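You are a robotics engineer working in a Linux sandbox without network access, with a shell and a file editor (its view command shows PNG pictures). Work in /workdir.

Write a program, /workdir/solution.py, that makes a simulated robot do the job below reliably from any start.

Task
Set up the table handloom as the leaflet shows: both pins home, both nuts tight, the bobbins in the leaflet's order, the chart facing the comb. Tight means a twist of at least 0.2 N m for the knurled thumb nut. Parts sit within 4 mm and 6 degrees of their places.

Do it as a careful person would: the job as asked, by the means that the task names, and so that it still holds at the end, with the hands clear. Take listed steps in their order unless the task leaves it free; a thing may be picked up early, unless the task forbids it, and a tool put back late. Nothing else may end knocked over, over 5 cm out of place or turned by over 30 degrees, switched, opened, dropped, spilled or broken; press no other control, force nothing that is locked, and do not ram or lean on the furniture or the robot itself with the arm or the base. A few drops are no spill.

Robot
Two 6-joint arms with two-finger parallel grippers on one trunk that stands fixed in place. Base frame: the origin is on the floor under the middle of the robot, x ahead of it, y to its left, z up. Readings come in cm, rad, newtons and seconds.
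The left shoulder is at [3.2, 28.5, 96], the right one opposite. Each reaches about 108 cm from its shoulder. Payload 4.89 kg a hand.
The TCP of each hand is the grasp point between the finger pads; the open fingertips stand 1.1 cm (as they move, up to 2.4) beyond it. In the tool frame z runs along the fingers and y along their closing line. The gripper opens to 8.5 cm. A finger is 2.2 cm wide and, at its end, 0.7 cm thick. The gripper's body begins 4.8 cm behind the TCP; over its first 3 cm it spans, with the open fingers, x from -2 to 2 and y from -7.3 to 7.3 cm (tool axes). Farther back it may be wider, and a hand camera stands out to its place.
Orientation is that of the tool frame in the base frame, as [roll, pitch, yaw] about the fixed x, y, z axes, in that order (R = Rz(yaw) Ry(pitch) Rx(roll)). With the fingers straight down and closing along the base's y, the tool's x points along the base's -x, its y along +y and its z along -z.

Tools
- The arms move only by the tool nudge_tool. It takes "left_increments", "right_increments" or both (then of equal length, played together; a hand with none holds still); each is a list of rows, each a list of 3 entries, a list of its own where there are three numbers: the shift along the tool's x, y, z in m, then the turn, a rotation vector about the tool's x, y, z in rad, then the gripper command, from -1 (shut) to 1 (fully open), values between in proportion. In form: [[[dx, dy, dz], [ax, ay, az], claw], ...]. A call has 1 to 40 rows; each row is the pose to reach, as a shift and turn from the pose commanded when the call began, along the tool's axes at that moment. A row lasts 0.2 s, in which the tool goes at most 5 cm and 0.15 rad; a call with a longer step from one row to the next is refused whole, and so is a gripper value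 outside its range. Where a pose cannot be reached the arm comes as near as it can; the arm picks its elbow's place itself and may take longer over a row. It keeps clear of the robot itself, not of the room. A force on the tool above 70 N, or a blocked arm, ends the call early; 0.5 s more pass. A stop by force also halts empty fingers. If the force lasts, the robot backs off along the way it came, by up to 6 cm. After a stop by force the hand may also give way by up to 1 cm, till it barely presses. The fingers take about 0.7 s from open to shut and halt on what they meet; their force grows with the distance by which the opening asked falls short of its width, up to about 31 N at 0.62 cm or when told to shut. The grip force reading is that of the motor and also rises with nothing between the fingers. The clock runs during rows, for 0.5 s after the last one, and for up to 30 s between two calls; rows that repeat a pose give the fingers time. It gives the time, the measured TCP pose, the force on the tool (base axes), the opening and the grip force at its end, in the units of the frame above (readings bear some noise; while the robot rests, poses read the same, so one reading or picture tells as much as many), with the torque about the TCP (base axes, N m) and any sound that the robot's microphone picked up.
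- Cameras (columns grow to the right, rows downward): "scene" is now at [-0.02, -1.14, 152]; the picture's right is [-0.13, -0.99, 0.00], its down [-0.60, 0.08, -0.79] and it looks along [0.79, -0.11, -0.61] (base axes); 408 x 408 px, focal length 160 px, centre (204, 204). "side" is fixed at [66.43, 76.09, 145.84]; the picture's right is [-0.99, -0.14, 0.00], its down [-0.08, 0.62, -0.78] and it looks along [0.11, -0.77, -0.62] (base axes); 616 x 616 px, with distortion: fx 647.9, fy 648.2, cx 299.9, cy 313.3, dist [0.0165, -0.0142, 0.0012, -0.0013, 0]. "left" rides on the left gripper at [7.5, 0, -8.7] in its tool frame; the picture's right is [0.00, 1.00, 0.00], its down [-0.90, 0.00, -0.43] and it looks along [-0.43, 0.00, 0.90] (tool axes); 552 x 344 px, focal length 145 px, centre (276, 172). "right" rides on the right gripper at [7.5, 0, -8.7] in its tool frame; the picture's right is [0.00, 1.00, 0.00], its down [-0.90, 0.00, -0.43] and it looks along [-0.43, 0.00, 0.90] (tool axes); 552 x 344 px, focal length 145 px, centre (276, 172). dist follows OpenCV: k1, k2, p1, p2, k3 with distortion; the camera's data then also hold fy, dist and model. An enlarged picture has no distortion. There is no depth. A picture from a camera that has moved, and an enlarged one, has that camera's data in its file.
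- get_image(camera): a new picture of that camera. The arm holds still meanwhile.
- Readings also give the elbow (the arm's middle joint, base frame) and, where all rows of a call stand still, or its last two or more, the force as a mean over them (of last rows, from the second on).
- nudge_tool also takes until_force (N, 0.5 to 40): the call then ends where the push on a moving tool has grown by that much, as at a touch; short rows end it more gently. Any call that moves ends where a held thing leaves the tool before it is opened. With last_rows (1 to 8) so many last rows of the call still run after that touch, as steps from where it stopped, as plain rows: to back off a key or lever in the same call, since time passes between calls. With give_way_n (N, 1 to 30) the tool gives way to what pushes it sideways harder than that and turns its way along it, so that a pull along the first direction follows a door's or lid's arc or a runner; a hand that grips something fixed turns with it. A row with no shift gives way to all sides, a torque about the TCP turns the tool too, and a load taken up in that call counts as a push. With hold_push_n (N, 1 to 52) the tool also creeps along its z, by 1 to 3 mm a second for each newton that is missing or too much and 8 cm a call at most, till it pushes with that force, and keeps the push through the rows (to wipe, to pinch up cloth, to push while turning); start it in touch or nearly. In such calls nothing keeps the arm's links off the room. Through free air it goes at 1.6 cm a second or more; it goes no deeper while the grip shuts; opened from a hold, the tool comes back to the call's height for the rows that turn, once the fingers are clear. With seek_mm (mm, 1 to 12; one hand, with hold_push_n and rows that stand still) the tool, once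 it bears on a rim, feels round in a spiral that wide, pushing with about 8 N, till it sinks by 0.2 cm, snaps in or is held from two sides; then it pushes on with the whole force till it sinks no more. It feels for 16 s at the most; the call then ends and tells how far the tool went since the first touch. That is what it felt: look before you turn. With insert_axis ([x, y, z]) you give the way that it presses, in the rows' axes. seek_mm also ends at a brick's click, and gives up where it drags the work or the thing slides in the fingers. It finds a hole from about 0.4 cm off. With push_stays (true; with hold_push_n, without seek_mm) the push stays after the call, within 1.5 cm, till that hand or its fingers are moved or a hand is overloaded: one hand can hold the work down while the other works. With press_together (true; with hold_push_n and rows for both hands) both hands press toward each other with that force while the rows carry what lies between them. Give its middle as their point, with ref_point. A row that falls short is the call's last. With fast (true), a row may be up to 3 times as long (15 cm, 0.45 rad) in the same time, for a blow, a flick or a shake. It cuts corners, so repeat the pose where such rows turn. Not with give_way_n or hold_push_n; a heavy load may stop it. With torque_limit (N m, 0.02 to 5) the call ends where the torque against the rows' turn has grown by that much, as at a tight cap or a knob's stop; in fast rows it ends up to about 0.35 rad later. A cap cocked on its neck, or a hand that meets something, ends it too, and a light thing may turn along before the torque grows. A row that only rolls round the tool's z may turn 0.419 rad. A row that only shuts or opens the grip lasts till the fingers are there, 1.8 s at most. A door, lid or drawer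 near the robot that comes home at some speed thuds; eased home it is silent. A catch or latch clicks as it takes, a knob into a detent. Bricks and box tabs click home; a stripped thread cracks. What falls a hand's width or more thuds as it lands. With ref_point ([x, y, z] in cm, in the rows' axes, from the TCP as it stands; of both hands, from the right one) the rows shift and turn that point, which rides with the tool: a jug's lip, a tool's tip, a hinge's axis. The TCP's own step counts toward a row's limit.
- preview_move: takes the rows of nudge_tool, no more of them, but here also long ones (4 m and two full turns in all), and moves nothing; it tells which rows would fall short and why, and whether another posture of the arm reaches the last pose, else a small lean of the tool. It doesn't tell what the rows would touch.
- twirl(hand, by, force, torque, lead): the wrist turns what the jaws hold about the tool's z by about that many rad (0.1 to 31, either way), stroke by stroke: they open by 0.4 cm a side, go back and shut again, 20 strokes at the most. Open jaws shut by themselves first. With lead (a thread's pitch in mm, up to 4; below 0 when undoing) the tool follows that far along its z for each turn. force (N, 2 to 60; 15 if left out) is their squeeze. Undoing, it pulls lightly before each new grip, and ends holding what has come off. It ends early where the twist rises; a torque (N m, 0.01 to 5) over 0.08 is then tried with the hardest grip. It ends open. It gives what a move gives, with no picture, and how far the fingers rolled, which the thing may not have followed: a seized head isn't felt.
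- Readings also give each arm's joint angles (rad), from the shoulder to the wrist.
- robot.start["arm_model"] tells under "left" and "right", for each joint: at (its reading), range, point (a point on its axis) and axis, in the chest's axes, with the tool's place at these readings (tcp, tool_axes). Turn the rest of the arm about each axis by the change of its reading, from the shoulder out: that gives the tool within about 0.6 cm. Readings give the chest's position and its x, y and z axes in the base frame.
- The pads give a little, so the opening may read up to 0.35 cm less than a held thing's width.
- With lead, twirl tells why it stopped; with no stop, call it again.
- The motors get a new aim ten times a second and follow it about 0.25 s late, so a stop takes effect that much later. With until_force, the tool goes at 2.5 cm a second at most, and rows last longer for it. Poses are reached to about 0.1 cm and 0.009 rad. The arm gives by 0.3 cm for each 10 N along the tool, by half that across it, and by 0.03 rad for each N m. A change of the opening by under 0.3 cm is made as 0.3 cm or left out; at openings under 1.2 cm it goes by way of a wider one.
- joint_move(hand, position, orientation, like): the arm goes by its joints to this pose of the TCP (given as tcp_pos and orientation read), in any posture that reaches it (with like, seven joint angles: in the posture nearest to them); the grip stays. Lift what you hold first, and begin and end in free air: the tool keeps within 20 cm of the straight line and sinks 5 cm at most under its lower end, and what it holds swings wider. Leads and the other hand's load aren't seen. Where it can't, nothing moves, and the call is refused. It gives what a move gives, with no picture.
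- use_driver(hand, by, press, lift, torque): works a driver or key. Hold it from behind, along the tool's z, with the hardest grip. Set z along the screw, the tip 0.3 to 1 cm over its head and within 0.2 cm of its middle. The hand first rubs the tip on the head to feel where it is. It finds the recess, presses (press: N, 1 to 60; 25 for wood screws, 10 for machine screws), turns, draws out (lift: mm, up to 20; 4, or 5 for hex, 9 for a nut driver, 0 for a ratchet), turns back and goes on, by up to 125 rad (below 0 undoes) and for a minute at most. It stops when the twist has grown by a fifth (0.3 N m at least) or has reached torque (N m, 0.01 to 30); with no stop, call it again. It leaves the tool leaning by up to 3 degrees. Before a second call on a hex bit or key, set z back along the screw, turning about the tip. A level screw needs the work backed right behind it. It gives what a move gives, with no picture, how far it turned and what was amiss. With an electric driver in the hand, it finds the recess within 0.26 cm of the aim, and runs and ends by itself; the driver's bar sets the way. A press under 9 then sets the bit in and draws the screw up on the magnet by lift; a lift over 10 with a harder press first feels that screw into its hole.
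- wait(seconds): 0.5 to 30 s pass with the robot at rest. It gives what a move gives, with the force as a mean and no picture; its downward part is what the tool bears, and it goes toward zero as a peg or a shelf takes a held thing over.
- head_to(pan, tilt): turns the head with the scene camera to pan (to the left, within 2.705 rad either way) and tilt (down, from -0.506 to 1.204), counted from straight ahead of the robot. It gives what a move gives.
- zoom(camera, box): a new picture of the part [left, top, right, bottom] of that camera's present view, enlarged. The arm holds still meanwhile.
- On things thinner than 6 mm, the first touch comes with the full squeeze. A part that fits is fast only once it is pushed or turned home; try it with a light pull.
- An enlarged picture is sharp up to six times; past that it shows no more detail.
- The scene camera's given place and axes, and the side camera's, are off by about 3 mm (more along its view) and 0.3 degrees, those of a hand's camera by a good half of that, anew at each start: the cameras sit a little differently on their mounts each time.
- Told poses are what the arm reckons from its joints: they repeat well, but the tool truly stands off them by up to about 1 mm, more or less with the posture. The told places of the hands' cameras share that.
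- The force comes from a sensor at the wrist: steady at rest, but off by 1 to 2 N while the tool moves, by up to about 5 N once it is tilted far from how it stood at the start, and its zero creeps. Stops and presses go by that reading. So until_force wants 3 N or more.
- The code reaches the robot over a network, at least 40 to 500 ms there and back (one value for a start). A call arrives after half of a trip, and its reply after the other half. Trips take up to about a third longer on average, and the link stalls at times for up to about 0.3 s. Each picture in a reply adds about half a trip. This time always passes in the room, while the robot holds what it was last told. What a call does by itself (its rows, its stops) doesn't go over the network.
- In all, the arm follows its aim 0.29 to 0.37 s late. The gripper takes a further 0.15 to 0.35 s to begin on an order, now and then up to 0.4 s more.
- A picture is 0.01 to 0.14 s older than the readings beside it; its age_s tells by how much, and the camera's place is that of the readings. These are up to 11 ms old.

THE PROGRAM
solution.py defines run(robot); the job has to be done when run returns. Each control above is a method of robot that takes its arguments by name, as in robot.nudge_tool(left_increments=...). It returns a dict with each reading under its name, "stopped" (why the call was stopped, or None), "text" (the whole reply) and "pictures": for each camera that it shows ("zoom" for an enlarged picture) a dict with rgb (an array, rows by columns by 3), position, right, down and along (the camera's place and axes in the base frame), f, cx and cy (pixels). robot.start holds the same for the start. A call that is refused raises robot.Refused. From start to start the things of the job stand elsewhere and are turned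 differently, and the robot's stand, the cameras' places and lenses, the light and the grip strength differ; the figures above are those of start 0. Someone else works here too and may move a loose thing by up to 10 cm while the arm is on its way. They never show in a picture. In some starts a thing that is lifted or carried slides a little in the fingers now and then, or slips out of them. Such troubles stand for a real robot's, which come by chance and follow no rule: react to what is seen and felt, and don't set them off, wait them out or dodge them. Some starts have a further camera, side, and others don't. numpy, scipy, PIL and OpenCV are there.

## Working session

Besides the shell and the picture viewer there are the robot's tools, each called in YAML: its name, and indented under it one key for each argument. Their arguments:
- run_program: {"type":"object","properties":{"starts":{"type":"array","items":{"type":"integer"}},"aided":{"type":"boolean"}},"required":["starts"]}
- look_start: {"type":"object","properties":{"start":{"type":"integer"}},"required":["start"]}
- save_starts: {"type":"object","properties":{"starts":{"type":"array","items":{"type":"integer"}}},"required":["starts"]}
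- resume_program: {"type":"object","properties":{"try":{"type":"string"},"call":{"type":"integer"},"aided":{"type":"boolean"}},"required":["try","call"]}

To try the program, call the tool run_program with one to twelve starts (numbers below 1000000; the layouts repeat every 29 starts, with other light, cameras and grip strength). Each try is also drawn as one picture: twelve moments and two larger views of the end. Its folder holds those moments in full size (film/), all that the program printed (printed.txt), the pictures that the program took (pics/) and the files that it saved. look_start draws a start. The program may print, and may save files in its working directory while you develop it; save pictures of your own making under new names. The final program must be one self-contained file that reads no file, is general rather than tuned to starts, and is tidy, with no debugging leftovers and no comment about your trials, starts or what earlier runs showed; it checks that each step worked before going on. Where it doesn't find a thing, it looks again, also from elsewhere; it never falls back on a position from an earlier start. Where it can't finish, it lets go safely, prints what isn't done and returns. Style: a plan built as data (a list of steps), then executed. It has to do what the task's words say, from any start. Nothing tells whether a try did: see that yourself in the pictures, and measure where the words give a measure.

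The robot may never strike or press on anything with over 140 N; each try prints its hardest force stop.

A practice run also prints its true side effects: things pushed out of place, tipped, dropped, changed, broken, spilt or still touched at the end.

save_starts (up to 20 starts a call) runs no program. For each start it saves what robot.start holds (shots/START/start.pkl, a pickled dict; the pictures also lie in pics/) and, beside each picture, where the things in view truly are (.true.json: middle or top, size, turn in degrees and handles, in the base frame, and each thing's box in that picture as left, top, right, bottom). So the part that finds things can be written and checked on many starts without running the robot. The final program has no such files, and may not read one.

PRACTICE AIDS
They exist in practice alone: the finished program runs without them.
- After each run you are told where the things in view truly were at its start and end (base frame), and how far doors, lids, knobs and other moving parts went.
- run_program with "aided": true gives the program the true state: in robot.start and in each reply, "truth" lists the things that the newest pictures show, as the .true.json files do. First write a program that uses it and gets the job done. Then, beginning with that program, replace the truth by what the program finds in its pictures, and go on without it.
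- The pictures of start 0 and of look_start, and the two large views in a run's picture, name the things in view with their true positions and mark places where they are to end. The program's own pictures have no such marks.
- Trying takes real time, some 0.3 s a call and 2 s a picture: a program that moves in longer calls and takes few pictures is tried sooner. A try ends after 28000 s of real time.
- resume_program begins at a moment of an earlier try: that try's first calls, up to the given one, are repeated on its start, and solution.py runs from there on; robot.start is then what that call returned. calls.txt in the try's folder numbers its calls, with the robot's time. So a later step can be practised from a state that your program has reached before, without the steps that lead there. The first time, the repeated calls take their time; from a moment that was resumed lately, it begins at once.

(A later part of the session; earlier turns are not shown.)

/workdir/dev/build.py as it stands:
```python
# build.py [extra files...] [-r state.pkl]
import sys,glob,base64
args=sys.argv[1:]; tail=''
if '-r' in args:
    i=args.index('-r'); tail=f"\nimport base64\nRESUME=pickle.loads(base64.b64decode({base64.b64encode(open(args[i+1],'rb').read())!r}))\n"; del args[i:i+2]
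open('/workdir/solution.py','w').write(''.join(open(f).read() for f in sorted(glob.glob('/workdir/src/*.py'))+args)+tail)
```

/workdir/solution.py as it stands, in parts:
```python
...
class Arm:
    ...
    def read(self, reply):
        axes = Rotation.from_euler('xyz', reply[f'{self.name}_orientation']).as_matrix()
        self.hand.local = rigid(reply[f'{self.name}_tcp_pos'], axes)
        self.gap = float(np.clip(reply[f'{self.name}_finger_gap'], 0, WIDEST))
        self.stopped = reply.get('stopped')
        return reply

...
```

View /workdir/v/a.png

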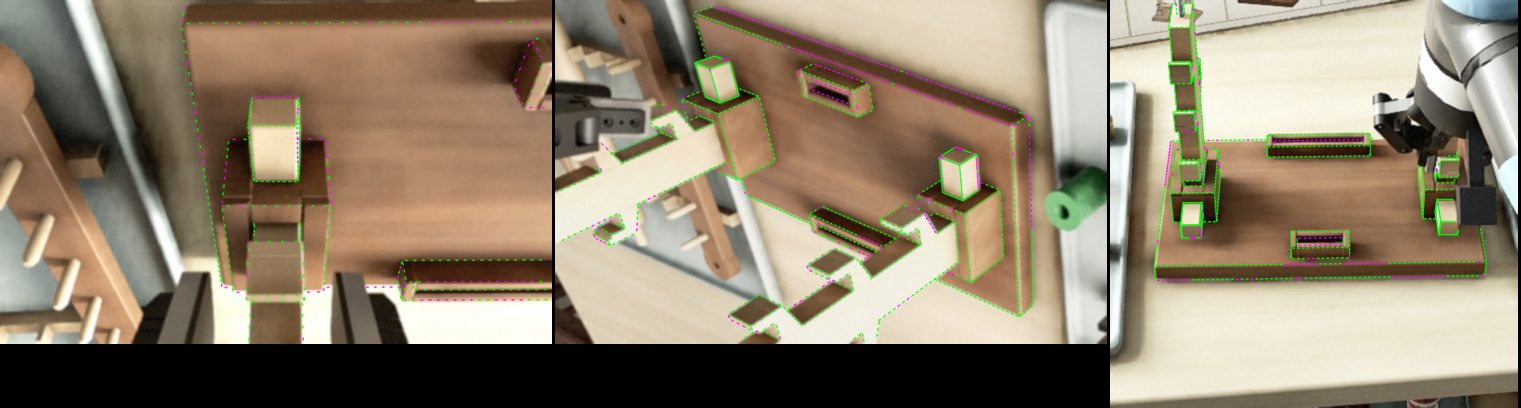

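```bash
cd /workdir; (python3 dev/dry.py $(seq 0 14) > /tmp/o1 2>&1 & python3 dev/dry.py $(seq 15 28) > /tmp/o2 2>&1; wait); cat /tmp/o1 /tmp/o2 | cut -c1-220
```

```text
Still running in the background as job /tmp/bash_jobs.1000/439bc2688c2d (pid 6158).
```

```bash
cat /tmp/o1 /tmp/o2 | cut -c1-200
```

```text
== 0   lay_down left True; robot 1049.1 cpu 47
== 1   draw_base_near [-0.17 -2.49  0.  ][0. 0. 0.] False;  lay_down left True; robot 1061.5 cpu 49
== 2   draw_base_near [-0.97 -1.52  0.  ][0. 0. 3.] False;  lay_down left True; robot 1056.1 cpu 42
== 3   lay_down left True; robot 1032.4 cpu 50
== 4   draw_base_near [ 1.5 -2.   0. ][ 0.  0. -3.] False;  lay_down left True; robot 1056.8 cpu 43
== 5   lay_down left True; robot 1037.6 cpu 49
== 6   lay_down left True; robot 1055.2 cpu 53
== 7   lay_down right False;  hand_over right True; slow put the head rail in place 15; robot 1050.9 cpu 47
== 8   lay_down left True; robot 1030.2 cpu 37
== 9   draw_base_near [-1.13 -1.41  0.  ][0. 0. 3.] False;  lay_down left True; robot 1057.7 cpu 50
== 10   lay_down left True; robot 1057.6 cpu 50
== 11   lay_down left True; robot 1054.1 cpu 43
== 12   lay_down left True; slow put the right nut in place 11; robot 1045.3 cpu 51
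== 13 TROUBLE put the back rod in place the back rod is nowhere to be seen
 robot 217.2 cpu 14
== 14   lay_down left True; robot 1038.7 cpu 37
== 15   draw_base_near [-0.45 -1.02  0.  ][0. 0. 0.] False;  lay_down left True; robot 1061.7 cpu 44
== 16   draw_base_near [-1.65 -5.13  0.  ][0. 0. 9.] False;  lay_down left True; robot 1060.2 cpu 42
== 17   lay_down left True; slow put the right nut in place 11; robot 1055.7 cpu 54
== 18   lay_down left True; robot 1031.6 cpu 41
== 19   draw_base_near [-0.  -1.5  0. ][0. 0. 3.] False;  lay_down left True; slow put the right nut in place 12; robot 1067.9 cpu 57
== 20  slow put the back rod in place 16;  lay_down left True; robot 1054.0 cpu 54
== 21   draw_base_near [ 1.23 -6.46  0.  ][ 0.  0. 12.] False;  lay_down left True;  lay_down left True; robot 1084.0 cpu 45
== 22   lay_down left True; robot 1038.0 cpu 44
== 23   draw_base_near [ 1.74 -5.1   0.  ][ 0.  0. 12.] False;  lay_down left True;  lay_down left True;  lay_down left True; robot 1112.9 cpu 56
== 24  robot 1032.2 cpu 38
== 25   lay_down left True; robot 1038.4 cpu 42
== 26  robot 1035.4 cpu 41
== 27   lay_down left True; robot 1045.5 cpu 48
== 28   lay_down left True; robot 1036.3 cpu 43
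```

```bash
cd /workdir; python3 dev/build.py dev/debug.py dev/full.py; python3 -c "import ast;ast.parse(open('solution.py').read())"; df -h /workdir | tail -1
```

```text
/dev/vda        252G  3.3G   78G   4% /
```

run_program:
  starts: [304,305,306,307,308,309,311,312,313,314,315,316]

```text
start 304: the program ran to its end; ended at 1534 s after 582 calls; force stops 0; side effects: none; picture: runs/022_start304/film.png
truly, at the start (base frame, cm): loom base middle [76.8, 2.9, 76.6], turned -90.0 degrees; locking pin middle [66.0, 39.5, 75.4], turned -1.0 degrees; loom upright middle [88.3, 28.1, 85.7], turned -91.0 degrees; locking pin middle [65.8, 26.0, 75.4], turned -1.0 degrees; loom upright middle [88.6, 41.1, 85.7], turned -91.0 degrees; warp beam middle [78.8, -23.8, 76.7], turned 1.0 degrees; warp beam middle [78.9, -28.8, 76.7], turned 1.0 degrees; head rail middle [78.6, -17.8, 77.4], turned 1.0 degrees; heddle rod middle [79.3, -46.9, 74.9], turned 17.0 degrees; red wool bobbin middle [72.2, 30.7, 76.4], turned -91.0 degrees; blue wool bobbin middle [72.1, 26.3, 76.4], turned -91.0 degrees; yellow wool bobbin middle [72.3, 39.5, 76.4], turned -91.0 degrees; cream wool bobbin middle [72.4, 43.9, 76.4], turned -91.0 degrees; green wool bobbin middle [72.0, 21.9, 76.4], turned -91.0 degrees; black wool bobbin middle [72.2, 35.1, 76.4], turned -91.0 degrees; carpet chart middle [80.0, 38.8, 79.6], turned -91.0 degrees
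truly, at the end (base frame, cm): loom base middle [77.6, 2.9, 76.6], turned -87.0 degrees; locking pin middle [76.8, -7.6, 77.4], turned -88.0 degrees; loom upright middle [77.0, 13.4, 86.9], turned -88.0 degrees; locking pin middle [76.1, 13.3, 77.3], turned -87.0 degrees; loom upright middle [78.2, -7.5, 86.9], turned -88.0 degrees; warp beam middle [75.6, 2.7, 82.5], turned -87.0 degrees; warp beam middle [75.5, 2.8, 92.9], turned -87.0 degrees; head rail middle [77.6, 2.9, 97.6], turned 94.0 degrees; heddle rod middle [79.6, 3.0, 87.9], turned -87.0 degrees; red wool bobbin middle [77.0, 10.3, 98.8], turned -34.0 degrees; blue wool bobbin middle [77.5, 4.3, 98.8], turned 32.0 degrees; yellow wool bobbin middle [77.7, 1.3, 98.8], turned 137.0 degrees; cream wool bobbin middle [77.3, 7.4, 98.8], turned 78.0 degrees; green wool bobbin middle [77.9, -1.7, 98.8], turned -108.0 degrees; black wool bobbin middle [78.0, -4.6, 98.8], turned -63.0 degrees; carpet chart middle [83.3, 3.2, 80.8], turned -86.0 degrees
[call 90-107 t188] put the right pin in place: the right pin is not in its seat
[call 350-358 t884] put the right nut in place: the fingers missed the nut
! lost nut 0.11/5.5 at [86.81 35.54 75.52]
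the loom is set up
end call 582 t1532.7 cpu111

start 305: the program ran to its end; ended at 1352 s after 563 calls; force stops 0; side effects: none; picture: runs/022_start305/film.png
truly, at the start (base frame, cm): loom base middle [83.0, -3.6, 76.6], turned -93.0 degrees; locking pin middle [64.8, 34.1, 75.4], turned 2.0 degrees; loom upright middle [87.6, 23.9, 85.7], turned -88.0 degrees; locking pin middle [65.2, 20.6, 75.4], turned 2.0 degrees; loom upright middle [87.2, 36.9, 85.7], turned -88.0 degrees; warp beam middle [74.5, -29.0, 76.7], turned 0.0 degrees; warp beam middle [74.5, -34.0, 76.7], turned 0.0 degrees; head rail middle [78.8, -22.2, 77.4], turned 5.0 degrees; heddle rod middle [74.0, -50.2, 74.9], turned -170.0 degrees; red wool bobbin middle [71.3, 25.6, 76.4], turned -88.0 degrees; blue wool bobbin middle [71.5, 21.2, 76.4], turned -88.0 degrees; yellow wool bobbin middle [71.1, 34.4, 76.4], turned -88.0 degrees; cream wool bobbin middle [70.9, 38.8, 76.4], turned -88.0 degrees; green wool bobbin middle [71.6, 16.8, 76.4], turned -88.0 degrees; black wool bobbin middle [71.2, 30.0, 76.4], turned -88.0 degrees; carpet chart middle [78.8, 34.1, 79.6], turned -88.0 degrees
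truly, at the end (base frame, cm): loom base middle [82.8, -3.4, 76.6], turned -91.0 degrees; locking pin middle [81.0, -13.8, 77.4], turned -93.0 degrees; loom upright middle [82.9, 7.2, 86.9], turned -92.0 degrees; locking pin middle [82.0, 7.1, 77.3], turned -91.0 degrees; loom upright middle [82.6, -13.9, 86.9], turned -92.0 degrees; warp beam middle [80.6, -3.3, 82.5], turned 89.0 degrees; warp beam middle [80.7, -3.2, 92.9], turned 89.0 degrees; head rail middle [82.8, -3.4, 97.6], turned 90.0 degrees; heddle rod middle [84.8, -3.4, 87.9], turned -91.0 degrees; red wool bobbin middle [82.8, 4.1, 98.8], turned -165.0 degrees; blue wool bobbin middle [82.8, -1.9, 98.8], turned 151.0 degrees; yellow wool bobbin middle [82.8, -4.8, 98.8], turned 150.0 degrees; cream wool bobbin middle [82.8, 1.1, 98.8], turned -143.0 degrees; green wool bobbin middle [82.8, -7.9, 98.8], turned 151.0 degrees; black wool bobbin middle [82.7, -10.8, 98.8], turned -67.0 degrees; carpet chart middle [88.4, -3.5, 80.8], turned -91.0 degrees
[call 219-227 t370] put the upper beam in place: the beam slipped out of the fingers
! lost beam 0.71/1.8 at [ 74.81 -34.03  87.97]
the loom is set up
end call 563 t1351.8 cpu111

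start 306: the program ran to its end; ended at 1638 s after 658 calls; force stops 0; side effects: none; picture: runs/022_start306/film.png
truly, at the start (base frame, cm): loom base middle [86.7, -8.9, 76.6], turned -94.0 degrees; locking pin middle [68.0, 30.0, 75.4], turned 0.0 degrees; loom upright middle [90.5, 19.0, 85.7], turned -90.0 degrees; locking pin middle [68.0, 16.5, 75.4], turned 0.0 degrees; loom upright middle [90.5, 32.0, 85.7], turned -90.0 degrees; warp beam middle [78.1, -35.7, 76.7], turned 1.0 degrees; warp beam middle [78.2, -40.7, 76.7], turned 1.0 degrees; head rail middle [78.0, -29.7, 77.4], turned 1.0 degrees; heddle rod middle [78.4, -49.2, 76.1], turned 1.0 degrees; red wool bobbin middle [74.3, 21.3, 76.4], turned -90.0 degrees; blue wool bobbin middle [74.3, 16.9, 76.4], turned -90.0 degrees; yellow wool bobbin middle [74.3, 30.1, 76.4], turned -90.0 degrees; cream wool bobbin middle [74.3, 34.5, 76.4], turned -90.0 degrees; green wool bobbin middle [74.3, 12.5, 76.4], turned -90.0 degrees; black wool bobbin middle [74.3, 25.7, 76.4], turned -90.0 degrees; carpet chart middle [82.0, 29.5, 79.6], turned -90.0 degrees
truly, at the end (base frame, cm): loom base middle [81.9, -7.1, 76.6], turned -84.0 degrees; locking pin middle [81.8, -17.6, 77.4], turned -85.0 degrees; loom upright middle [80.8, 3.3, 86.9], turned -85.0 degrees; locking pin middle [79.8, 3.2, 77.3], turned -84.0 degrees; loom upright middle [83.1, -17.5, 86.9], turned -85.0 degrees; warp beam middle [79.8, -7.4, 82.5], turned -84.0 degrees; warp beam middle [79.9, -7.3, 92.9], turned -84.0 degrees; head rail middle [81.9, -7.2, 97.6], turned -84.0 degrees; heddle rod middle [79.9, -7.4, 87.9], turned -83.0 degrees; red wool bobbin middle [81.1, 0.2, 98.8], turned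 -174.0 degrees; blue wool bobbin middle [81.8, -5.6, 98.8], turned 156.0 degrees; yellow wool bobbin middle [82.1, -8.6, 98.8], turned 156.0 degrees; cream wool bobbin middle [81.4, -2.6, 98.8], turned -135.0 degrees; green wool bobbin middle [82.4, -11.6, 98.8], turned -166.0 degrees; black wool bobbin middle [82.8, -14.6, 98.8], turned -61.0 degrees; carpet chart middle [87.6, -6.5, 80.8], turned -84.0 degrees
[call 93-101 t195] put the right pin in place: the fingers missed the pin
! lost pin 0.20/5.9 at [68.39 29.98 75.33]
[call 156-177 t318] put the chart in place: the chart is not in its seat
[call 193-202 t352] put the chart in place: the chart is not where it was
[call 297-303 t528] put the back rod in place: the fingers met something on the way to the rod
the loom is set up
end call 658 t1636.4 cpu138

start 307: the program ran to its end; ended at 1472 s after 537 calls; force stops 0; side effects: none; picture: runs/022_start307/film.png
truly, at the start (base frame, cm): loom base middle [77.1, -11.0, 76.6], turned -90.0 degrees; locking pin middle [68.0, 25.0, 75.4], turned 0.0 degrees; loom upright middle [90.5, 14.0, 85.7], turned -90.0 degrees; locking pin middle [68.0, 11.5, 75.4], turned 0.0 degrees; loom upright middle [90.5, 27.0, 85.7], turned -90.0 degrees; warp beam middle [77.5, -38.5, 76.7], turned -2.0 degrees; warp beam middle [77.4, -43.5, 76.7], turned -2.0 degrees; head rail middle [73.5, -29.5, 77.4], turned -2.0 degrees; heddle rod middle [77.1, -60.1, 74.9], turned 175.0 degrees; red wool bobbin middle [74.3, 16.3, 76.4], turned -90.0 degrees; blue wool bobbin middle [74.3, 11.9, 76.4], turned -90.0 degrees; yellow wool bobbin middle [74.3, 25.1, 76.4], turned -90.0 degrees; cream wool bobbin middle [74.3, 29.5, 76.4], turned -90.0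 degrees; green wool bobbin middle [74.3, 7.5, 76.4], turned -90.0 degrees; black wool bobbin middle [74.3, 20.7, 76.4], turned -90.0 degrees; carpet chart middle [82.0, 24.5, 79.6], turned -90.0 degrees
truly, at the end (base frame, cm): loom base middle [77.3, -11.0, 76.6], turned -91.0 degrees; locking pin middle [76.2, -21.5, 77.3], turned -91.0 degrees; loom upright middle [77.3, -0.6, 86.9], turned -91.0 degrees; locking pin middle [76.4, -0.6, 77.3], turned -90.0 degrees; loom upright middle [77.2, -21.5, 86.9], turned -91.0 degrees; warp beam middle [75.2, -11.1, 82.5], turned 90.0 degrees; warp beam middle [75.2, -10.9, 92.9], turned 89.0 degrees; head rail middle [77.3, -11.0, 97.6], turned 90.0 degrees; heddle rod middle [79.3, -11.0, 87.9], turned -90.0 degrees; red wool bobbin middle [77.4, -3.4, 98.8], turned -174.0 degrees; blue wool bobbin middle [77.4, -9.5, 98.8], turned -157.0 degrees; yellow wool bobbin middle [77.3, -12.5, 98.8], turned 149.0 degrees; cream wool bobbin middle [77.3, -6.5, 98.8], turned -166.0 degrees; green wool bobbin middle [77.3, -15.5, 98.8], turned -97.0 degrees; black wool bobbin middle [77.4, -18.5, 98.8], turned -68.0 degrees; carpet chart middle [83.0, -11.1, 80.8], turned -91.0 degrees
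[call 453-456 t1342] put the bobbin 3 in place: the bobbin is not where it was
! lost bobbin 0.10/8.0 at [75.   12.   76.41]
the loom is set up
end call 537 t1471.2 cpu117

start 308: the program ran to its end; ended at 459 s after 324 calls; force stops 0; side effects: table loom pin1 on the floor; picture: runs/022_start308/film.png
truly, at the start (base frame, cm): loom base middle [79.0, -2.2, 76.6], turned -80.0 degrees; locking pin middle [63.3, 35.5, 75.4], turned -2.0 degrees; loom upright middle [85.3, 23.6, 85.7], turned -92.0 degrees; locking pin middle [62.7, 22.1, 75.4], turned -2.0 degrees; loom upright middle [85.8, 36.6, 85.7], turned -92.0 degrees; warp beam middle [74.5, -29.0, 76.7], turned 0.0 degrees; warp beam middle [74.5, -34.0, 76.7], turned 0.0 degrees; head rail middle [80.5, -22.1, 77.4], turned -5.0 degrees; heddle rod middle [74.5, -42.5, 76.1], turned 0.0 degrees; red wool bobbin middle [69.2, 26.6, 76.4], turned -92.0 degrees; blue wool bobbin middle [69.0, 22.2, 76.4], turned -92.0 degrees; yellow wool bobbin middle [69.6, 35.4, 76.4], turned -92.0 degrees; cream wool bobbin middle [69.8, 39.8, 76.4], turned -92.0 degrees; green wool bobbin middle [68.8, 17.8, 76.4], turned -92.0 degrees; black wool bobbin middle [69.4, 31.0, 76.4], turned -92.0 degrees; carpet chart middle [77.2, 34.4, 79.6], turned -92.0 degrees
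truly, at the end (base frame, cm): loom base middle [66.8, 34.8, 82.2], turned -12.0 degrees; locking pin middle [72.5, 25.6, 75.3], turned -92.0 degrees; loom upright middle [54.5, 27.2, 78.7], turned -12.0 degrees; locking pin middle [80.7, 12.9, 1.2], turned -66.0 degrees; loom upright middle [75.1, 22.9, 79.6], turned -12.0 degrees; warp beam middle [74.5, -29.0, 76.7], turned 0.0 degrees; warp beam middle [74.5, -34.0, 76.7], turned 0.0 degrees; head rail middle [80.5, -22.1, 77.4], turned -5.0 degrees; heddle rod middle [74.5, -42.5, 76.1], turned 0.0 degrees; red wool bobbin middle [69.4, 26.5, 76.4], turned -101.0 degrees; blue wool bobbin middle [69.0, 22.2, 76.4], turned -92.0 degrees; yellow wool bobbin middle [74.5, 39.5, 75.7], turned -81.0 degrees; cream wool bobbin middle [68.8, 41.2, 76.4], turned -134.0 degrees; green wool bobbin middle [68.8, 17.8, 76.4], turned -92.0 degrees; black wool bobbin middle [66.8, 28.0, 75.7], turned -33.0 degrees; carpet chart middle [90.2, 0.5, 74.2], turned -80.0 degrees
[call 131-152 t273] put the chart in place: the chart is not in its seat
[call 168-187 t321] put the chart in place: the base is not where it was
! lost base 0.04/7.0 at [79.19 -2.13 76.54]
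! lost bobbin 0.15/7.4 at [69.44 31.44 76.38]
! lost bobbin 0.16/7.7 at [70.09 40.21 76.43]
! lost bobbin 0.17/7.3 at [69.86 35.85 76.36]
[call 231-236 t398] stand the base within reach: the base cannot be brought within reach
! lost chart 0.28/7.3 at [85.21 -0.32 80.69]
[call 252-252 t405] stand the base within reach: the base cannot be brought within reach
[call 266-266 t405] stand the base within reach: the base cannot be brought within reach
[call 280-280 t405] stand the base within reach: the base cannot be brought within reach
[call 294-294 t405] stand the base within reach: the base cannot be brought within reach
! lost bobbin 0.30/4.7 at [83.2  25.7  74.63]
[call 308-308 t405] stand the base within reach: the base cannot be brought within reach
not done: stand the base within reach; put the cha
end call 324 t459.3 cpu93

start 309: the program ran to its end; ended at 1437 s after 565 calls; force stops 0; side effects: none; picture: runs/022_start309/film.png
truly, at the start (base frame, cm): loom base middle [85.3, -1.6, 76.6], turned -90.0 degrees; locking pin middle [74.3, 34.9, 75.4], turned -3.0 degrees; loom upright middle [96.3, 22.9, 85.7], turned -93.0 degrees; locking pin middle [73.7, 21.4, 75.4], turned -3.0 degrees; loom upright middle [96.9, 35.8, 85.7], turned -93.0 degrees; warp beam middle [85.6, -27.7, 76.7], turned -1.0 degrees; warp beam middle [85.5, -32.7, 76.7], turned -1.0 degrees; head rail middle [85.7, -21.7, 77.4], turned -1.0 degrees; heddle rod middle [82.1, -48.1, 74.9], turned -177.0 degrees; red wool bobbin middle [80.2, 25.9, 76.4], turned -93.0 degrees; blue wool bobbin middle [80.0, 21.5, 76.4], turned -93.0 degrees; yellow wool bobbin middle [80.6, 34.7, 76.4], turned -93.0 degrees; cream wool bobbin middle [80.8, 39.1,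 76.4], turned -93.0 degrees; green wool bobbin middle [79.8, 17.1, 76.4], turned -93.0 degrees; black wool bobbin middle [80.4, 30.3, 76.4], turned -93.0 degrees; carpet chart middle [88.3, 33.7, 79.6], turned -93.0 degrees
truly, at the end (base frame, cm): loom base middle [83.7, -1.1, 76.6], turned -90.0 degrees; locking pin middle [82.8, -11.5, 77.3], turned -90.0 degrees; loom upright middle [83.7, 9.5, 86.9], turned -90.0 degrees; locking pin middle [82.8, 9.4, 77.3], turned -89.0 degrees; loom upright middle [83.8, -11.6, 86.9], turned -90.0 degrees; warp beam middle [81.6, -1.0, 82.5], turned -90.0 degrees; warp beam middle [81.7, -0.9, 92.9], turned -89.0 degrees; head rail middle [83.7, -1.1, 97.6], turned 91.0 degrees; heddle rod middle [85.8, -1.0, 87.9], turned 90.0 degrees; red wool bobbin middle [83.7, 6.4, 98.8], turned -170.0 degrees; blue wool bobbin middle [83.7, 0.3, 98.8], turned 131.0 degrees; yellow wool bobbin middle [83.8, -2.6, 98.8], turned 147.0 degrees; cream wool bobbin middle [83.7, 3.4, 98.8], turned -168.0 degrees; green wool bobbin middle [83.8, -5.6, 98.8], turned -91.0 degrees; black wool bobbin middle [83.8, -8.6, 98.8], turned 158.0 degrees; carpet chart middle [89.4, -1.0, 80.8], turned -89.0 degrees
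[call 332-350 t857] put the right nut in place: the fingers met something on the way to the nut
the loom is set up
end call 565 t1436.2 cpu120

start 311: the program ran to its end; ended at 510 s after 261 calls; force stops 0; side effects: table loom chart is still touched; picture: runs/022_start311/film.png
truly, at the start (base frame, cm): loom base middle [88.7, -12.5, 76.6], turned -92.0 degrees; locking pin middle [68.7, 25.1, 75.4], turned -2.0 degrees; loom upright middle [90.9, 13.4, 85.7], turned -92.0 degrees; locking pin middle [68.3, 11.6, 75.4], turned -2.0 degrees; loom upright middle [91.3, 26.4, 85.7], turned -92.0 degrees; warp beam middle [80.6, -39.4, 76.7], turned -1.0 degrees; warp beam middle [80.5, -44.4, 76.7], turned -1.0 degrees; head rail middle [80.7, -33.4, 77.4], turned -1.0 degrees; heddle rod middle [78.7, -54.6, 76.1], turned -4.0 degrees; red wool bobbin middle [74.8, 16.2, 76.4], turned -92.0 degrees; blue wool bobbin middle [74.6, 11.8, 76.4], turned -92.0 degrees; yellow wool bobbin middle [75.0, 25.0, 76.4], turned -92.0 degrees; cream wool bobbin middle [75.2, 29.4, 76.4], turned -92.0 degrees; green wool bobbin middle [74.5, 7.4, 76.4], turned -92.0 degrees; black wool bobbin middle [74.9, 20.6, 76.4], turned -92.0 degrees; carpet chart middle [82.7, 24.1, 79.6], turned -92.0 degrees
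truly, at the end (base frame, cm): loom base middle [82.6, -13.5, 76.6], turned -81.0 degrees; locking pin middle [83.3, -24.0, 77.3], turned -81.0 degrees; loom upright middle [80.8, -3.1, 86.9], turned -81.0 degrees; locking pin middle [79.9, -3.3, 77.3], turned -80.0 degrees; loom upright middle [84.3, -23.8, 86.9], turned -81.0 degrees; warp beam middle [80.6, -39.4, 76.7], turned -1.0 degrees; warp beam middle [80.5, -44.4, 76.7], turned -1.0 degrees; head rail middle [80.7, -33.4, 77.4], turned -1.0 degrees; heddle rod middle [78.7, -54.6, 76.1], turned -4.0 degrees; red wool bobbin middle [74.8, 16.2, 76.4], turned -92.0 degrees; blue wool bobbin middle [74.6, 11.8, 76.4], turned -92.0 degrees; yellow wool bobbin middle [75.0, 25.0, 76.4], turned -92.0 degrees; cream wool bobbin middle [75.2, 29.4, 76.4], turned -92.0 degrees; green wool bobbin middle [74.5, 7.4, 76.4], turned -92.0 degrees; black wool bobbin middle [74.9, 20.6, 76.4], turned -92.0 degrees; carpet chart middle [60.3, 30.1, 103.8], turned 0.0 degrees
! back out left [82.78 24.73 87.03][179.8  29.6  88.3]
[call 146-157 t298] put the chart in place: the left hand has no clear way
[call 175-175 t308] put the chart in place: no grip takes the chart to its seat
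[call 191-191 t308] put the chart in place: no grip takes the chart to its seat
[call 207-207 t308] put the chart in place: no grip takes the chart to its seat
[call 223-223 t308] put the chart in place: no grip takes the chart to its seat
[call 239-239 t308] put the chart in place: no grip takes the chart to its seat
not done: put the chart in place; put the lower be
end call 261 t509.9 cpu623

start 312: the program ran to its end; ended at 1442 s after 540 calls; force stops 0; side effects: none; picture: runs/022_start312/film.png
truly, at the start (base frame, cm): loom base middle [79.3, -1.5, 76.6], turned -84.0 degrees; locking pin middle [68.2, 34.6, 75.4], turned 0.0 degrees; loom upright middle [90.7, 23.6, 85.7], turned -90.0 degrees; locking pin middle [68.2, 21.1, 75.4], turned 0.0 degrees; loom upright middle [90.7, 36.6, 85.7], turned -90.0 degrees; warp beam middle [79.1, -27.9, 76.7], turned -2.0 degrees; warp beam middle [78.9, -32.9, 76.7], turned -2.0 degrees; head rail middle [79.3, -22.0, 77.4], turned -2.0 degrees; heddle rod middle [78.5, -41.4, 76.1], turned -2.0 degrees; red wool bobbin middle [74.5, 25.9, 76.4], turned -90.0 degrees; blue wool bobbin middle [74.5, 21.5, 76.4], turned -90.0 degrees; yellow wool bobbin middle [74.5, 34.7, 76.4], turned -90.0 degrees; cream wool bobbin middle [74.5, 39.1, 76.4], turned -90.0 degrees; green wool bobbin middle [74.5, 17.1, 76.4], turned -90.0 degrees; black wool bobbin middle [74.5, 30.3, 76.4], turned -90.0 degrees; carpet chart middle [82.2, 34.1, 79.6], turned -90.0 degrees
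truly, at the end (base frame, cm): loom base middle [79.4, -1.5, 76.6], turned -84.0 degrees; locking pin middle [79.5, -12.1, 77.3], turned -85.0 degrees; loom upright middle [78.4, 8.9, 86.9], turned -85.0 degrees; locking pin middle [77.4, 8.8, 77.3], turned -84.0 degrees; loom upright middle [80.5, -11.9, 86.9], turned -84.0 degrees; warp beam middle [77.4, -1.7, 82.5], turned -84.0 degrees; warp beam middle [77.3, -1.6, 92.9], turned -84.0 degrees; head rail middle [79.5, -1.5, 97.6], turned -84.0 degrees; heddle rod middle [77.3, -1.7, 87.9], turned -84.0 degrees; red wool bobbin middle [78.7, 6.0, 98.8], turned -174.0 degrees; blue wool bobbin middle [79.4, 0.1, 98.8], turned 140.0 degrees; yellow wool bobbin middle [79.7, -2.9, 98.8], turned 155.0 degrees; cream wool bobbin middle [79.0, 3.0, 98.8], turned -159.0 degrees; green wool bobbin middle [80.0, -5.9, 98.8], turned -128.0 degrees; black wool bobbin middle [80.3, -8.8, 98.8], turned 139.0 degrees; carpet chart middle [85.2, -0.9, 80.8], turned -84.0 degrees
the loom is set up
end call 540 t1441.7 cpu106

start 313: the program ran to its end; ended at 1501 s after 590 calls; force stops 0; side effects: none; picture: runs/022_start313/film.png
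truly, at the start (base frame, cm): loom base middle [88.9, -12.6, 76.6], turned -87.0 degrees; locking pin middle [69.3, 24.8, 75.4], turned 0.0 degrees; loom upright middle [91.8, 13.7, 85.7], turned -90.0 degrees; locking pin middle [69.3, 11.3, 75.4], turned 0.0 degrees; loom upright middle [91.8, 26.7, 85.7], turned -90.0 degrees; warp beam middle [79.7, -40.0, 76.7], turned -4.0 degrees; warp beam middle [79.4, -45.0, 76.7], turned -4.0 degrees; head rail middle [79.8, -32.0, 77.4], turned -9.0 degrees; heddle rod middle [78.7, -53.5, 76.1], turned -4.0 degrees; red wool bobbin middle [75.6, 16.0, 76.4], turned -90.0 degrees; blue wool bobbin middle [75.6, 11.6, 76.4], turned -90.0 degrees; yellow wool bobbin middle [75.6, 24.8, 76.4], turned -90.0 degrees; cream wool bobbin middle [75.6, 29.2, 76.4], turned -90.0 degrees; green wool bobbin middle [75.6, 7.2, 76.4], turned -90.0 degrees; black wool bobbin middle [75.6, 20.4, 76.4], turned -90.0 degrees; carpet chart middle [83.3, 24.2, 79.6], turned -90.0 degrees
truly, at the end (base frame, cm): loom base middle [83.8, -14.0, 76.6], turned -76.0 degrees; locking pin middle [85.5, -24.5, 77.3], turned -76.0 degrees; loom upright middle [81.2, -3.9, 86.9], turned -76.0 degrees; locking pin middle [80.4, -4.2, 77.3], turned -76.0 degrees; loom upright middle [86.4, -24.2, 86.9], turned -77.0 degrees; warp beam middle [81.7, -14.5, 82.5], turned -76.0 degrees; warp beam middle [81.8, -14.4, 92.9], turned -76.0 degrees; head rail middle [83.9, -14.0, 97.6], turned -76.0 degrees; heddle rod middle [81.8, -14.4, 87.9], turned -76.0 degrees; red wool bobbin middle [82.0, -6.6, 98.8], turned -165.0 degrees; blue wool bobbin middle [83.5, -12.5, 98.8], turned 165.0 degrees; yellow wool bobbin middle [84.2, -15.3, 98.8],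 turned 164.0 degrees; cream wool bobbin middle [82.8, -9.6, 98.8], turned -128.0 degrees; green wool bobbin middle [85.0, -18.3, 98.8], turned -157.0 degrees; black wool bobbin middle [85.8, -21.2, 98.8], turned -133.0 degrees; carpet chart middle [89.3, -12.7, 80.8], turned -76.0 degrees
[call 231-238 t424] put the upper beam in place: the beam slipped out of the fingers
! lost beam 0.71/2.0 at [ 79.33 -44.92  79.81]
the loom is set up
end call 590 t1500.8 cpu115

start 314: the program ran to its end; ended at 1496 s after 499 calls; force stops 0; side effects: none; picture: runs/022_start314/film.png
truly, at the start (base frame, cm): loom base middle [74.4, 2.2, 76.6], turned -92.0 degrees; locking pin middle [61.4, 38.9, 75.4], turned 4.0 degrees; loom upright middle [84.6, 29.4, 85.7], turned -86.0 degrees; locking pin middle [62.3, 25.4, 75.4], turned 4.0 degrees; loom upright middle [83.7, 42.4, 85.7], turned -86.0 degrees; warp beam middle [75.3, -24.5, 76.7], turned -2.0 degrees; warp beam middle [75.1, -29.5, 76.7], turned -2.0 degrees; head rail middle [75.5, -18.5, 77.4], turned -2.0 degrees; heddle rod middle [80.9, -44.7, 74.9], turned 4.0 degrees; red wool bobbin middle [68.3, 30.6, 76.4], turned -86.0 degrees; blue wool bobbin middle [68.5, 26.2, 76.4], turned -86.0 degrees; yellow wool bobbin middle [67.7, 39.4, 76.4], turned -86.0 degrees; cream wool bobbin middle [67.4, 43.8, 76.4], turned -86.0 degrees; green wool bobbin middle [68.8, 21.8, 76.4], turned -86.0 degrees; black wool bobbin middle [68.0, 35.0, 76.4], turned -86.0 degrees; carpet chart middle [75.4, 39.3, 79.6], turned -86.0 degrees
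truly, at the end (base frame, cm): loom base middle [74.6, 2.1, 76.6], turned -92.0 degrees; locking pin middle [73.3, -8.3, 77.3], turned -92.0 degrees; loom upright middle [74.9, 12.6, 86.9], turned -92.0 degrees; locking pin middle [73.9, 12.7, 77.3], turned -91.0 degrees; loom upright middle [74.3, -8.3, 86.9], turned -93.0 degrees; warp beam middle [72.6, 2.3, 82.5], turned 88.0 degrees; warp beam middle [72.5, 2.1, 92.9], turned 88.0 degrees; head rail middle [74.6, 2.1, 97.6], turned -92.0 degrees; heddle rod middle [76.7, 2.0, 87.9], turned 88.0 degrees; red wool bobbin middle [74.9, 9.6, 98.8], turned -163.0 degrees; blue wool bobbin middle [74.7, 3.5, 98.8], turned 32.0 degrees; yellow wool bobbin middle [74.7, 0.6, 98.8], turned 17.0 degrees; cream wool bobbin middle [74.7, 6.6, 98.8], turned -82.0 degrees; green wool bobbin middle [74.5, -2.4, 98.8], turned -133.0 degrees; black wool bobbin middle [74.3, -5.4, 98.8], turned 32.0 degrees; carpet chart middle [80.2, 2.0, 80.8], turned -92.0 degrees
the loom is set up
end call 499 t1494.1 cpu104

start 315: the program ran to its end; ended at 1332 s after 515 calls; force stops 0; side effects: none; picture: runs/022_start315/film.png
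truly, at the start (base frame, cm): loom base middle [80.5, -2.0, 76.6], turned -90.0 degrees; locking pin middle [67.2, 34.8, 75.4], turned -3.0 degrees; loom upright middle [89.0, 22.6, 85.7], turned -93.0 degrees; locking pin middle [66.4, 21.3, 75.4], turned -3.0 degrees; loom upright middle [89.7, 35.6, 85.7], turned -93.0 degrees; warp beam middle [78.5, -29.5, 76.7], turned 8.0 degrees; warp beam middle [79.2, -34.5, 76.7], turned 8.0 degrees; head rail middle [77.2, -20.4, 77.3], turned 2.0 degrees; heddle rod middle [85.5, -49.0, 74.9], turned 176.0 degrees; red wool bobbin middle [73.0, 25.8, 76.4], turned -93.0 degrees; blue wool bobbin middle [72.7, 21.4, 76.4], turned -93.0 degrees; yellow wool bobbin middle [73.5, 34.6, 76.4], turned -93.0 degrees; cream wool bobbin middle [73.7, 39.0, 76.4], turned -93.0 degrees; green wool bobbin middle [72.5, 17.0, 76.4], turned -93.0 degrees; black wool bobbin middle [73.2, 30.2, 76.4], turned -93.0 degrees; carpet chart middle [81.1, 33.6, 79.6], turned -93.0 degrees
truly, at the end (base frame, cm): loom base middle [80.7, -2.0, 76.6], turned -90.0 degrees; locking pin middle [79.6, -12.5, 77.3], turned -91.0 degrees; loom upright middle [80.7, 8.4, 86.9], turned -91.0 degrees; locking pin middle [79.8, 8.5, 77.3], turned -90.0 degrees; loom upright middle [80.6, -12.5, 86.9], turned -91.0 degrees; warp beam middle [78.5, -2.1, 82.5], turned 90.0 degrees; warp beam middle [78.6, -2.0, 92.9], turned 90.0 degrees; head rail middle [80.7, -2.0, 97.6], turned 90.0 degrees; heddle rod middle [82.7, -2.1, 87.9], turned -90.0 degrees; red wool bobbin middle [80.7, 5.4, 98.8], turned 175.0 degrees; blue wool bobbin middle [80.7, -0.5, 98.8], turned 131.0 degrees; yellow wool bobbin middle [80.7, -3.5, 98.8], turned 132.0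 degrees; cream wool bobbin middle [80.7, 2.5, 98.8], turned -169.0 degrees; green wool bobbin middle [80.7, -6.5, 98.8], turned 161.0 degrees; black wool bobbin middle [80.7, -9.5, 98.8], turned 157.0 degrees; carpet chart middle [86.4, -2.0, 80.8], turned -90.0 degrees
the loom is set up
end call 515 t1331.8 cpu104

start 316: the program ran to its end; ended at 1430 s after 528 calls; force stops 0; side effects: none; picture: runs/022_start316/film.png
truly, at the start (base frame, cm): loom base middle [72.8, 6.6, 76.6], turned -92.0 degrees; locking pin middle [61.0, 44.1, 75.4], turned 2.0 degrees; loom upright middle [84.0, 34.1, 85.7], turned -88.0 degrees; locking pin middle [61.6, 30.6, 75.4], turned 2.0 degrees; loom upright middle [83.4, 47.1, 85.7], turned -88.0 degrees; warp beam middle [72.7, -19.8, 76.7], turned 2.0 degrees; warp beam middle [75.0, -24.8, 76.7], turned 1.0 degrees; head rail middle [72.6, -13.8, 77.4], turned 2.0 degrees; heddle rod middle [82.2, -35.0, 76.0], turned 175.0 degrees; red wool bobbin middle [67.7, 35.7, 76.4], turned -88.0 degrees; blue wool bobbin middle [67.9, 31.3, 76.4], turned -88.0 degrees; yellow wool bobbin middle [67.3, 44.5, 76.4], turned -88.0 degrees; cream wool bobbin middle [67.2, 48.9, 76.4], turned -88.0 degrees; green wool bobbin middle [68.1, 26.9, 76.4], turned -88.0 degrees; black wool bobbin middle [67.5, 40.1, 76.4], turned -88.0 degrees; carpet chart middle [75.1, 44.2, 79.6], turned -88.0 degrees
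truly, at the end (base frame, cm): loom base middle [73.1, 6.5, 76.6], turned -92.0 degrees; locking pin middle [71.7, -4.0, 77.3], turned -92.0 degrees; loom upright middle [73.5, 17.0, 86.9], turned -93.0 degrees; locking pin middle [72.6, 16.9, 77.3], turned -92.0 degrees; loom upright middle [72.7, -4.1, 86.9], turned -93.0 degrees; warp beam middle [71.0, 6.7, 82.5], turned 88.0 degrees; warp beam middle [71.0, 6.7, 92.9], turned 88.0 degrees; head rail middle [73.1, 6.4, 97.6], turned 88.0 degrees; heddle rod middle [75.2, 6.5, 87.9], turned -92.0 degrees; red wool bobbin middle [73.4, 13.8, 98.8], turned -14.0 degrees; blue wool bobbin middle [73.2, 7.9, 98.8], turned 30.0 degrees; yellow wool bobbin middle [73.1, 4.9, 98.8], turned -60.0 degrees; cream wool bobbin middle [73.3, 10.9, 98.8], turned -106.0 degrees; green wool bobbin middle [73.0, 1.9, 98.8], turned -105.0 degrees; black wool bobbin middle [72.9, -1.1, 98.8], turned -5.0 degrees; carpet chart middle [78.8, 6.3, 80.8], turned -93.0 degrees
[call 381-385 t1200] put the bobbin 6 in place: the bobbin is not where it was
! lost bobbin 0.10/5.4 at [68.28 41.21 76.4 ]
the loom is set up
end call 528 t1429.2 cpu107
```

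```bash
cd /workdir; dev/L 022_start308 "== put the chart" 48 230
```

```text
== put the chart in place call 131 t234.8 cpu48
 > close_in t234.8 left
  fit21 chart 0.67/1.2 d[-0.11  0.01 -0.04][-0.   0.1 -0. ]
  t249.6 left -> [77.19 34.56 83.39][179.9 -15.  -92.3] err[ 0.01 -0.02 -0.01] F[-0.5, 0.8, 0.4] gap1.76 
 > find_in_hand t253.7 left
  find_in_hand chart None support 0.76 moved [0.05 0.04 0.03] 0.8deg [0.76 0.76 0.54 0.49 0.47 0.52 0.51]
  pic22
 > line_up t253.7 left chart
  fit23 base 0.66/5.9 d[-0.11  0.06  0.03][-0.  -0.1  0. ]; chart 0.84/5.8 d[-0.08  0.02  0.  ][-0.3 -0.  -0.2]
 > find_in_hand t261.7 left
  find_in_hand chart None support 0.84 moved [ 0.  0. -0.] 0.0deg [0.84 0.83 0.84 0.52 0.51 0.51 0.47]
  t267.7 left -> [84.86 -1.09 84.37][179.5 -15.  -80.6] err[0.03 0.03 0.19] F[-0.3, 0.4, 4.2] gap0.4 
  fit24 base 0.64/7.3 d[ 0.02 -0.06 -0.01][ 0.  -0.  -0.1]; chart 0.66/6.3 d[ 0.42 -0.01 -0.35][-0.6 -2.1 -2.1]
  is_seated chart False support 0.78 moved [-0.05 -0.01  0.33] 7.0deg [0.68 0.61 0.57 0.48 0.5  0.78 0.45]
put the chart in place: the chart is not in its seat
== find the parts and read the leaflet call 152 t273.3 cpu51
== put the chart in place call 168 t284.9 cpu53
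  fit25 base 0.65/7.6 d[ 0.07 -0.14 -0.1 ][-0.   0.1  0. ]; chart 0.64/6.6 d[ 0.04 -0.06 -0.1 ][-2.8 -0.  -2.8]
  is_seated chart False support 0.78 moved [-0.04  0.02  0.18] 3.2deg [0.63 0.64 0.56 0.51 0.5  0.78 0.51]
 > close_in t297.9 left
  fit26 chart 0.72/1.3 d[-0.2   0.32  0.29][ 0.9  0.6 -0.4]
  t312.6 left -> [85.57 -0.68 84.72][-173.1   28.9  102.6] err[ 0.    0.01 -0.07] F[0.5, 0.9, 1.1] gap1.8 
 > find_in_hand t317.6 left
  find_in_hand chart None support 0.69 moved [ 0.09 -0.18 -0.18] 1.4deg [0.69 0.67 0.58 0.58 0.45 0.45 0.47]
  pic27
 > line_up t317.6 left chart
  fit28 base 0.20/6.8 d[-0.36 -0.03  0.11][-0.1 -0.2 -0.7]; chart 0.69/6.1 d[-0.06  0.12 -0.13][ 0.2 -0.  -0.1]
put the chart in place: the base is not where it was
== find the parts and read the leaflet call 187 t320.8 cpu55
! lost base 0.04/7.0 at [79.19 -2.13 76.54]
! lost bobbin 0.15/7.4 at [69.44 31.44 76.38]
! lost bobbin 0.16/7.7 at [70.09 40.21 76.43]
! lost bobbin 0.17/7.3 at [69.86 35.85 76.36]
== stand the base within reach call 231 t369.9 cpu78
 > lay_down t369.9 left
 > set_down t369.9 left
  t393.0 left -> [85.63 -0.68 84.81][-172.2   27.9  103. ] err[0.03 0.   0.04] F[0.4, 0.6, 1.2] gap0.4 
stand the base within reach: the base cannot be brought within reach
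== find the parts and read the leaflet call 236 t397.7 cpu79
! lost chart 0.28/7.3 at [85.21 -0.32 80.69]
== stand the base within reach call 252 t404.8 cpu84
stand the base within reach: the base cannot be brought within reach
== find the parts and read the leaflet call 252 t404.8 cpu84
== stand the base within reach call 266 t404.8 cpu86
stand the base within reach: the base cannot be brought within reach
== find the parts and read the leaflet call 266 t404.8 cpu86
== stand the base within reach call 280 t404.8 cpu87
stand the base within reach: the base cannot be brought within reach
```

```bash
cd /workdir; dev/L 022_start311 "== put the chart" 22 230; echo; dev/L 022_start306 "== put the chart" 44 230
```

```text
== put the chart in place call 146 t269.0 cpu40
 > close_in t269.0 left
  fit24 chart 0.72/1.2 d[-0.02 -0.07  0.01][-0.   0.1  0.1]
  t285.4 left -> [82.71 24.69 84.04][179.9  30.   88.4] err[-0.    0.04 -0.03] F[-0.5, 0.7, 1.5] gap1.76 
 > find_in_hand t289.2 left
  find_in_hand chart None support 0.72 moved [ 0.07  0.04 -0.02] 0.9deg [0.72 0.72 0.68 0.52 0.5  0.45]
  pic25
 > line_up t289.2 left chart
   at [82.78 24.73 87.03][179.8  29.6  88.3] [ 1.21  1.94 -0.51 -1.72] ['load/tray 1.74']
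   at [ 88.11 -11.92  89.96][-179.3   30.    99. ] None []
   at [82.78 24.73 87.03][179.8  29.6  88.3] [ 1.21  1.94 -0.51 -1.72] ['load/tray 1.74']
   at [ 88.11 -11.92  89.96][-179.3   30.    99. ] None []
! back out left [82.78 24.73 87.03][179.8  29.6  88.3]
  t298.0 left -> [82.85 27.69 92.25][179.8  29.6  88.3] err[-0.01  0.01 -0.01] F[-0.2, 0.6, 0.7] gap0.4 
   at [82.84 27.7  92.24][179.8  29.6  88.3] [ 1.15  1.81 -0.51 -1.77] []
   at [ 88.11 -11.92  89.96][-179.3   30.    99. ] None []
put the chart in place: the left hand has no clear way
== find the parts and read the leaflet call 157 t298.0 cpu49
== put the chart in place call 175 t307.7 cpu50
 > lay_down t307.7 left
 > hand_over t307.7 left
 > lay_down t307.7 left

== put the chart in place call 156 t280.6 cpu63
 > close_in t280.6 left
  fit24 chart 0.76/1.2 d[-0.08  0.08  0.05][-0.   0.1 -0.1]
  t295.0 left -> [81.92 29.79 83.35][-180.    30.    89.9] err[ 0.04 -0.   -0.05] F[1.5, 0.2, 0.0] gap1.85 
 > find_in_hand t299.1 left
  find_in_hand chart None support 0.69 moved [-0.01 -0.1  -0.1 ] 0.1deg [0.69 0.69 0.67 0.5  0.47 0.49 0.42]
  pic25
 > line_up t299.1 left chart
  fit26 base 0.60/6.6 d[-0.05  0.08  0.08][ 0.  -0.1  0.1]; chart 0.83/5.8 d[-0.02  0.11  0.13][-0.3  0.1 -0.4]
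 > find_in_hand t306.4 left
  find_in_hand chart None support 0.83 moved [-0. -0. -0.] 0.0deg [0.83 0.83 0.83 0.59 0.46 0.48 0.5 ]
  t312.3 left -> [88.02 -6.43 84.3 ][179.9  29.5  95.2] err[0.   0.04 0.18] F[1.3, 0.4, 2.7] gap0.41 
  fit27 base 0.61/7.3 d[-0.02 -0.06 -0.04][-0.   0.  -0.1]; chart 0.61/6.3 d[ 0.35 -0.01 -0.17][-0.2  1.   0.9]
  is_seated chart False support 0.76 moved [ 0.07 -0.02  0.09] 4.0deg [0.57 0.52 0.55 0.47 0.43 0.76 0.45]
put the chart in place: the chart is not in its seat
== find the parts and read the leaflet call 177 t317.7 cpu66
== put the chart in place call 193 t328.4 cpu67
  fit28 base 0.65/7.6 d[ 0.05 -0.13 -0.05][-0.1  0.1  0. ]; chart 0.77/6.4 d[ 0.18 -0.06 -0.03][-1.7  2.5  0. ]
  is_seated chart False support 0.77 moved [ 0.01 -0.   -0.01] 0.2deg [0.77 0.56 0.54 0.42 0.43 0.77 0.48]
 > close_in t340.2 right
  fit29 chart 0.24/1.2 d[-0.28  0.23  0.16][-0.2  4.2  4.4]
put the chart in place: the chart is not where it was
== find the parts and read the leaflet call 202 t352.1 cpu69
== put the chart in place call 218 t360.4 cpu70
  fit30 base 0.65/7.6 d[ 0.12 -0.12 -0.07][-0.1  0.1  0. ]; chart 0.77/6.4 d[ 0.28 -0.01 -0.27][-1.2  1.3 -0.1]
  is_seated chart False support 0.77 moved [ 0.01 -0.   -0.01] 0.3deg [0.77 0.56 0.53 0.4  0.43 0.77 0.47]
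 > close_in t372.3 right
  fit31 chart 0.43/1.3 d[-0.02 -0.25 -0.3 ][-3.8 -1.2 -2.7]
  t386.9 right -> [88.83 -4.37 83.98][174.9  25.7 -90.8] err[-0.03  0.1  -0.02] F[1.6, 0.3, 0.0] gap1.8 
 > find_in_hand t391.7 right
  find_in_hand chart None support 0.67 moved [0.   0.4  0.33] 3.4deg [0.67 0.68 0.49 0.4  0.34 0.36 0.36]
  pic32
 > line_up t391.7 right chart
  fit33 base 0.63/6.5 d[0.18 0.12 0.06][ 0.  -0.1 -1.7]; chart 0.86/5.5 d[ 0.01 -0.19  0.13][ 0.4  0.2 -0.1]
 > find_in_hand t394.3 right
  find_in_hand chart None support 0.87 moved [0. 0. 0.] 0.0deg [0.87 0.87 0.87 0.56 0.43 0.48 0.43]
  t399.8 right -> [88.25 -4.39 83.79][179.7  26.1 -86.9] err[ 0.03 -0.    0.22] F[1.9, 1.1, 3.1] gap0.41 
  fit34 base 0.62/7.2 d[-0.   -0.01  0.03][ 0.1 -0.1  0. ]; chart 0.80/5.0 d[-0.08  0.    0.01][ 0.3 -0.4 -0.1]
  is_seated chart True support 0.78 moved [ 0.02 -0.   -0.03] 0.2deg [0.79 0.78 0.57 0.59 0.52 0.48 0.53]
== stand the base within reach call 244 t405.2 cpu74
 > slide t405.2 base
 > close_in t413.4 left
  fit35 base 0.59/3.1 d[-0.12  0.21 -0.1 ][ 0.  -0.  -0.4]
  t424.6 left -> [75.44 -7.34 78.11][-179.9   40.  -177.3] err[-0.08  0.01 -0.05] F[0.6, -1.1, 1.8] gap6.17 
```

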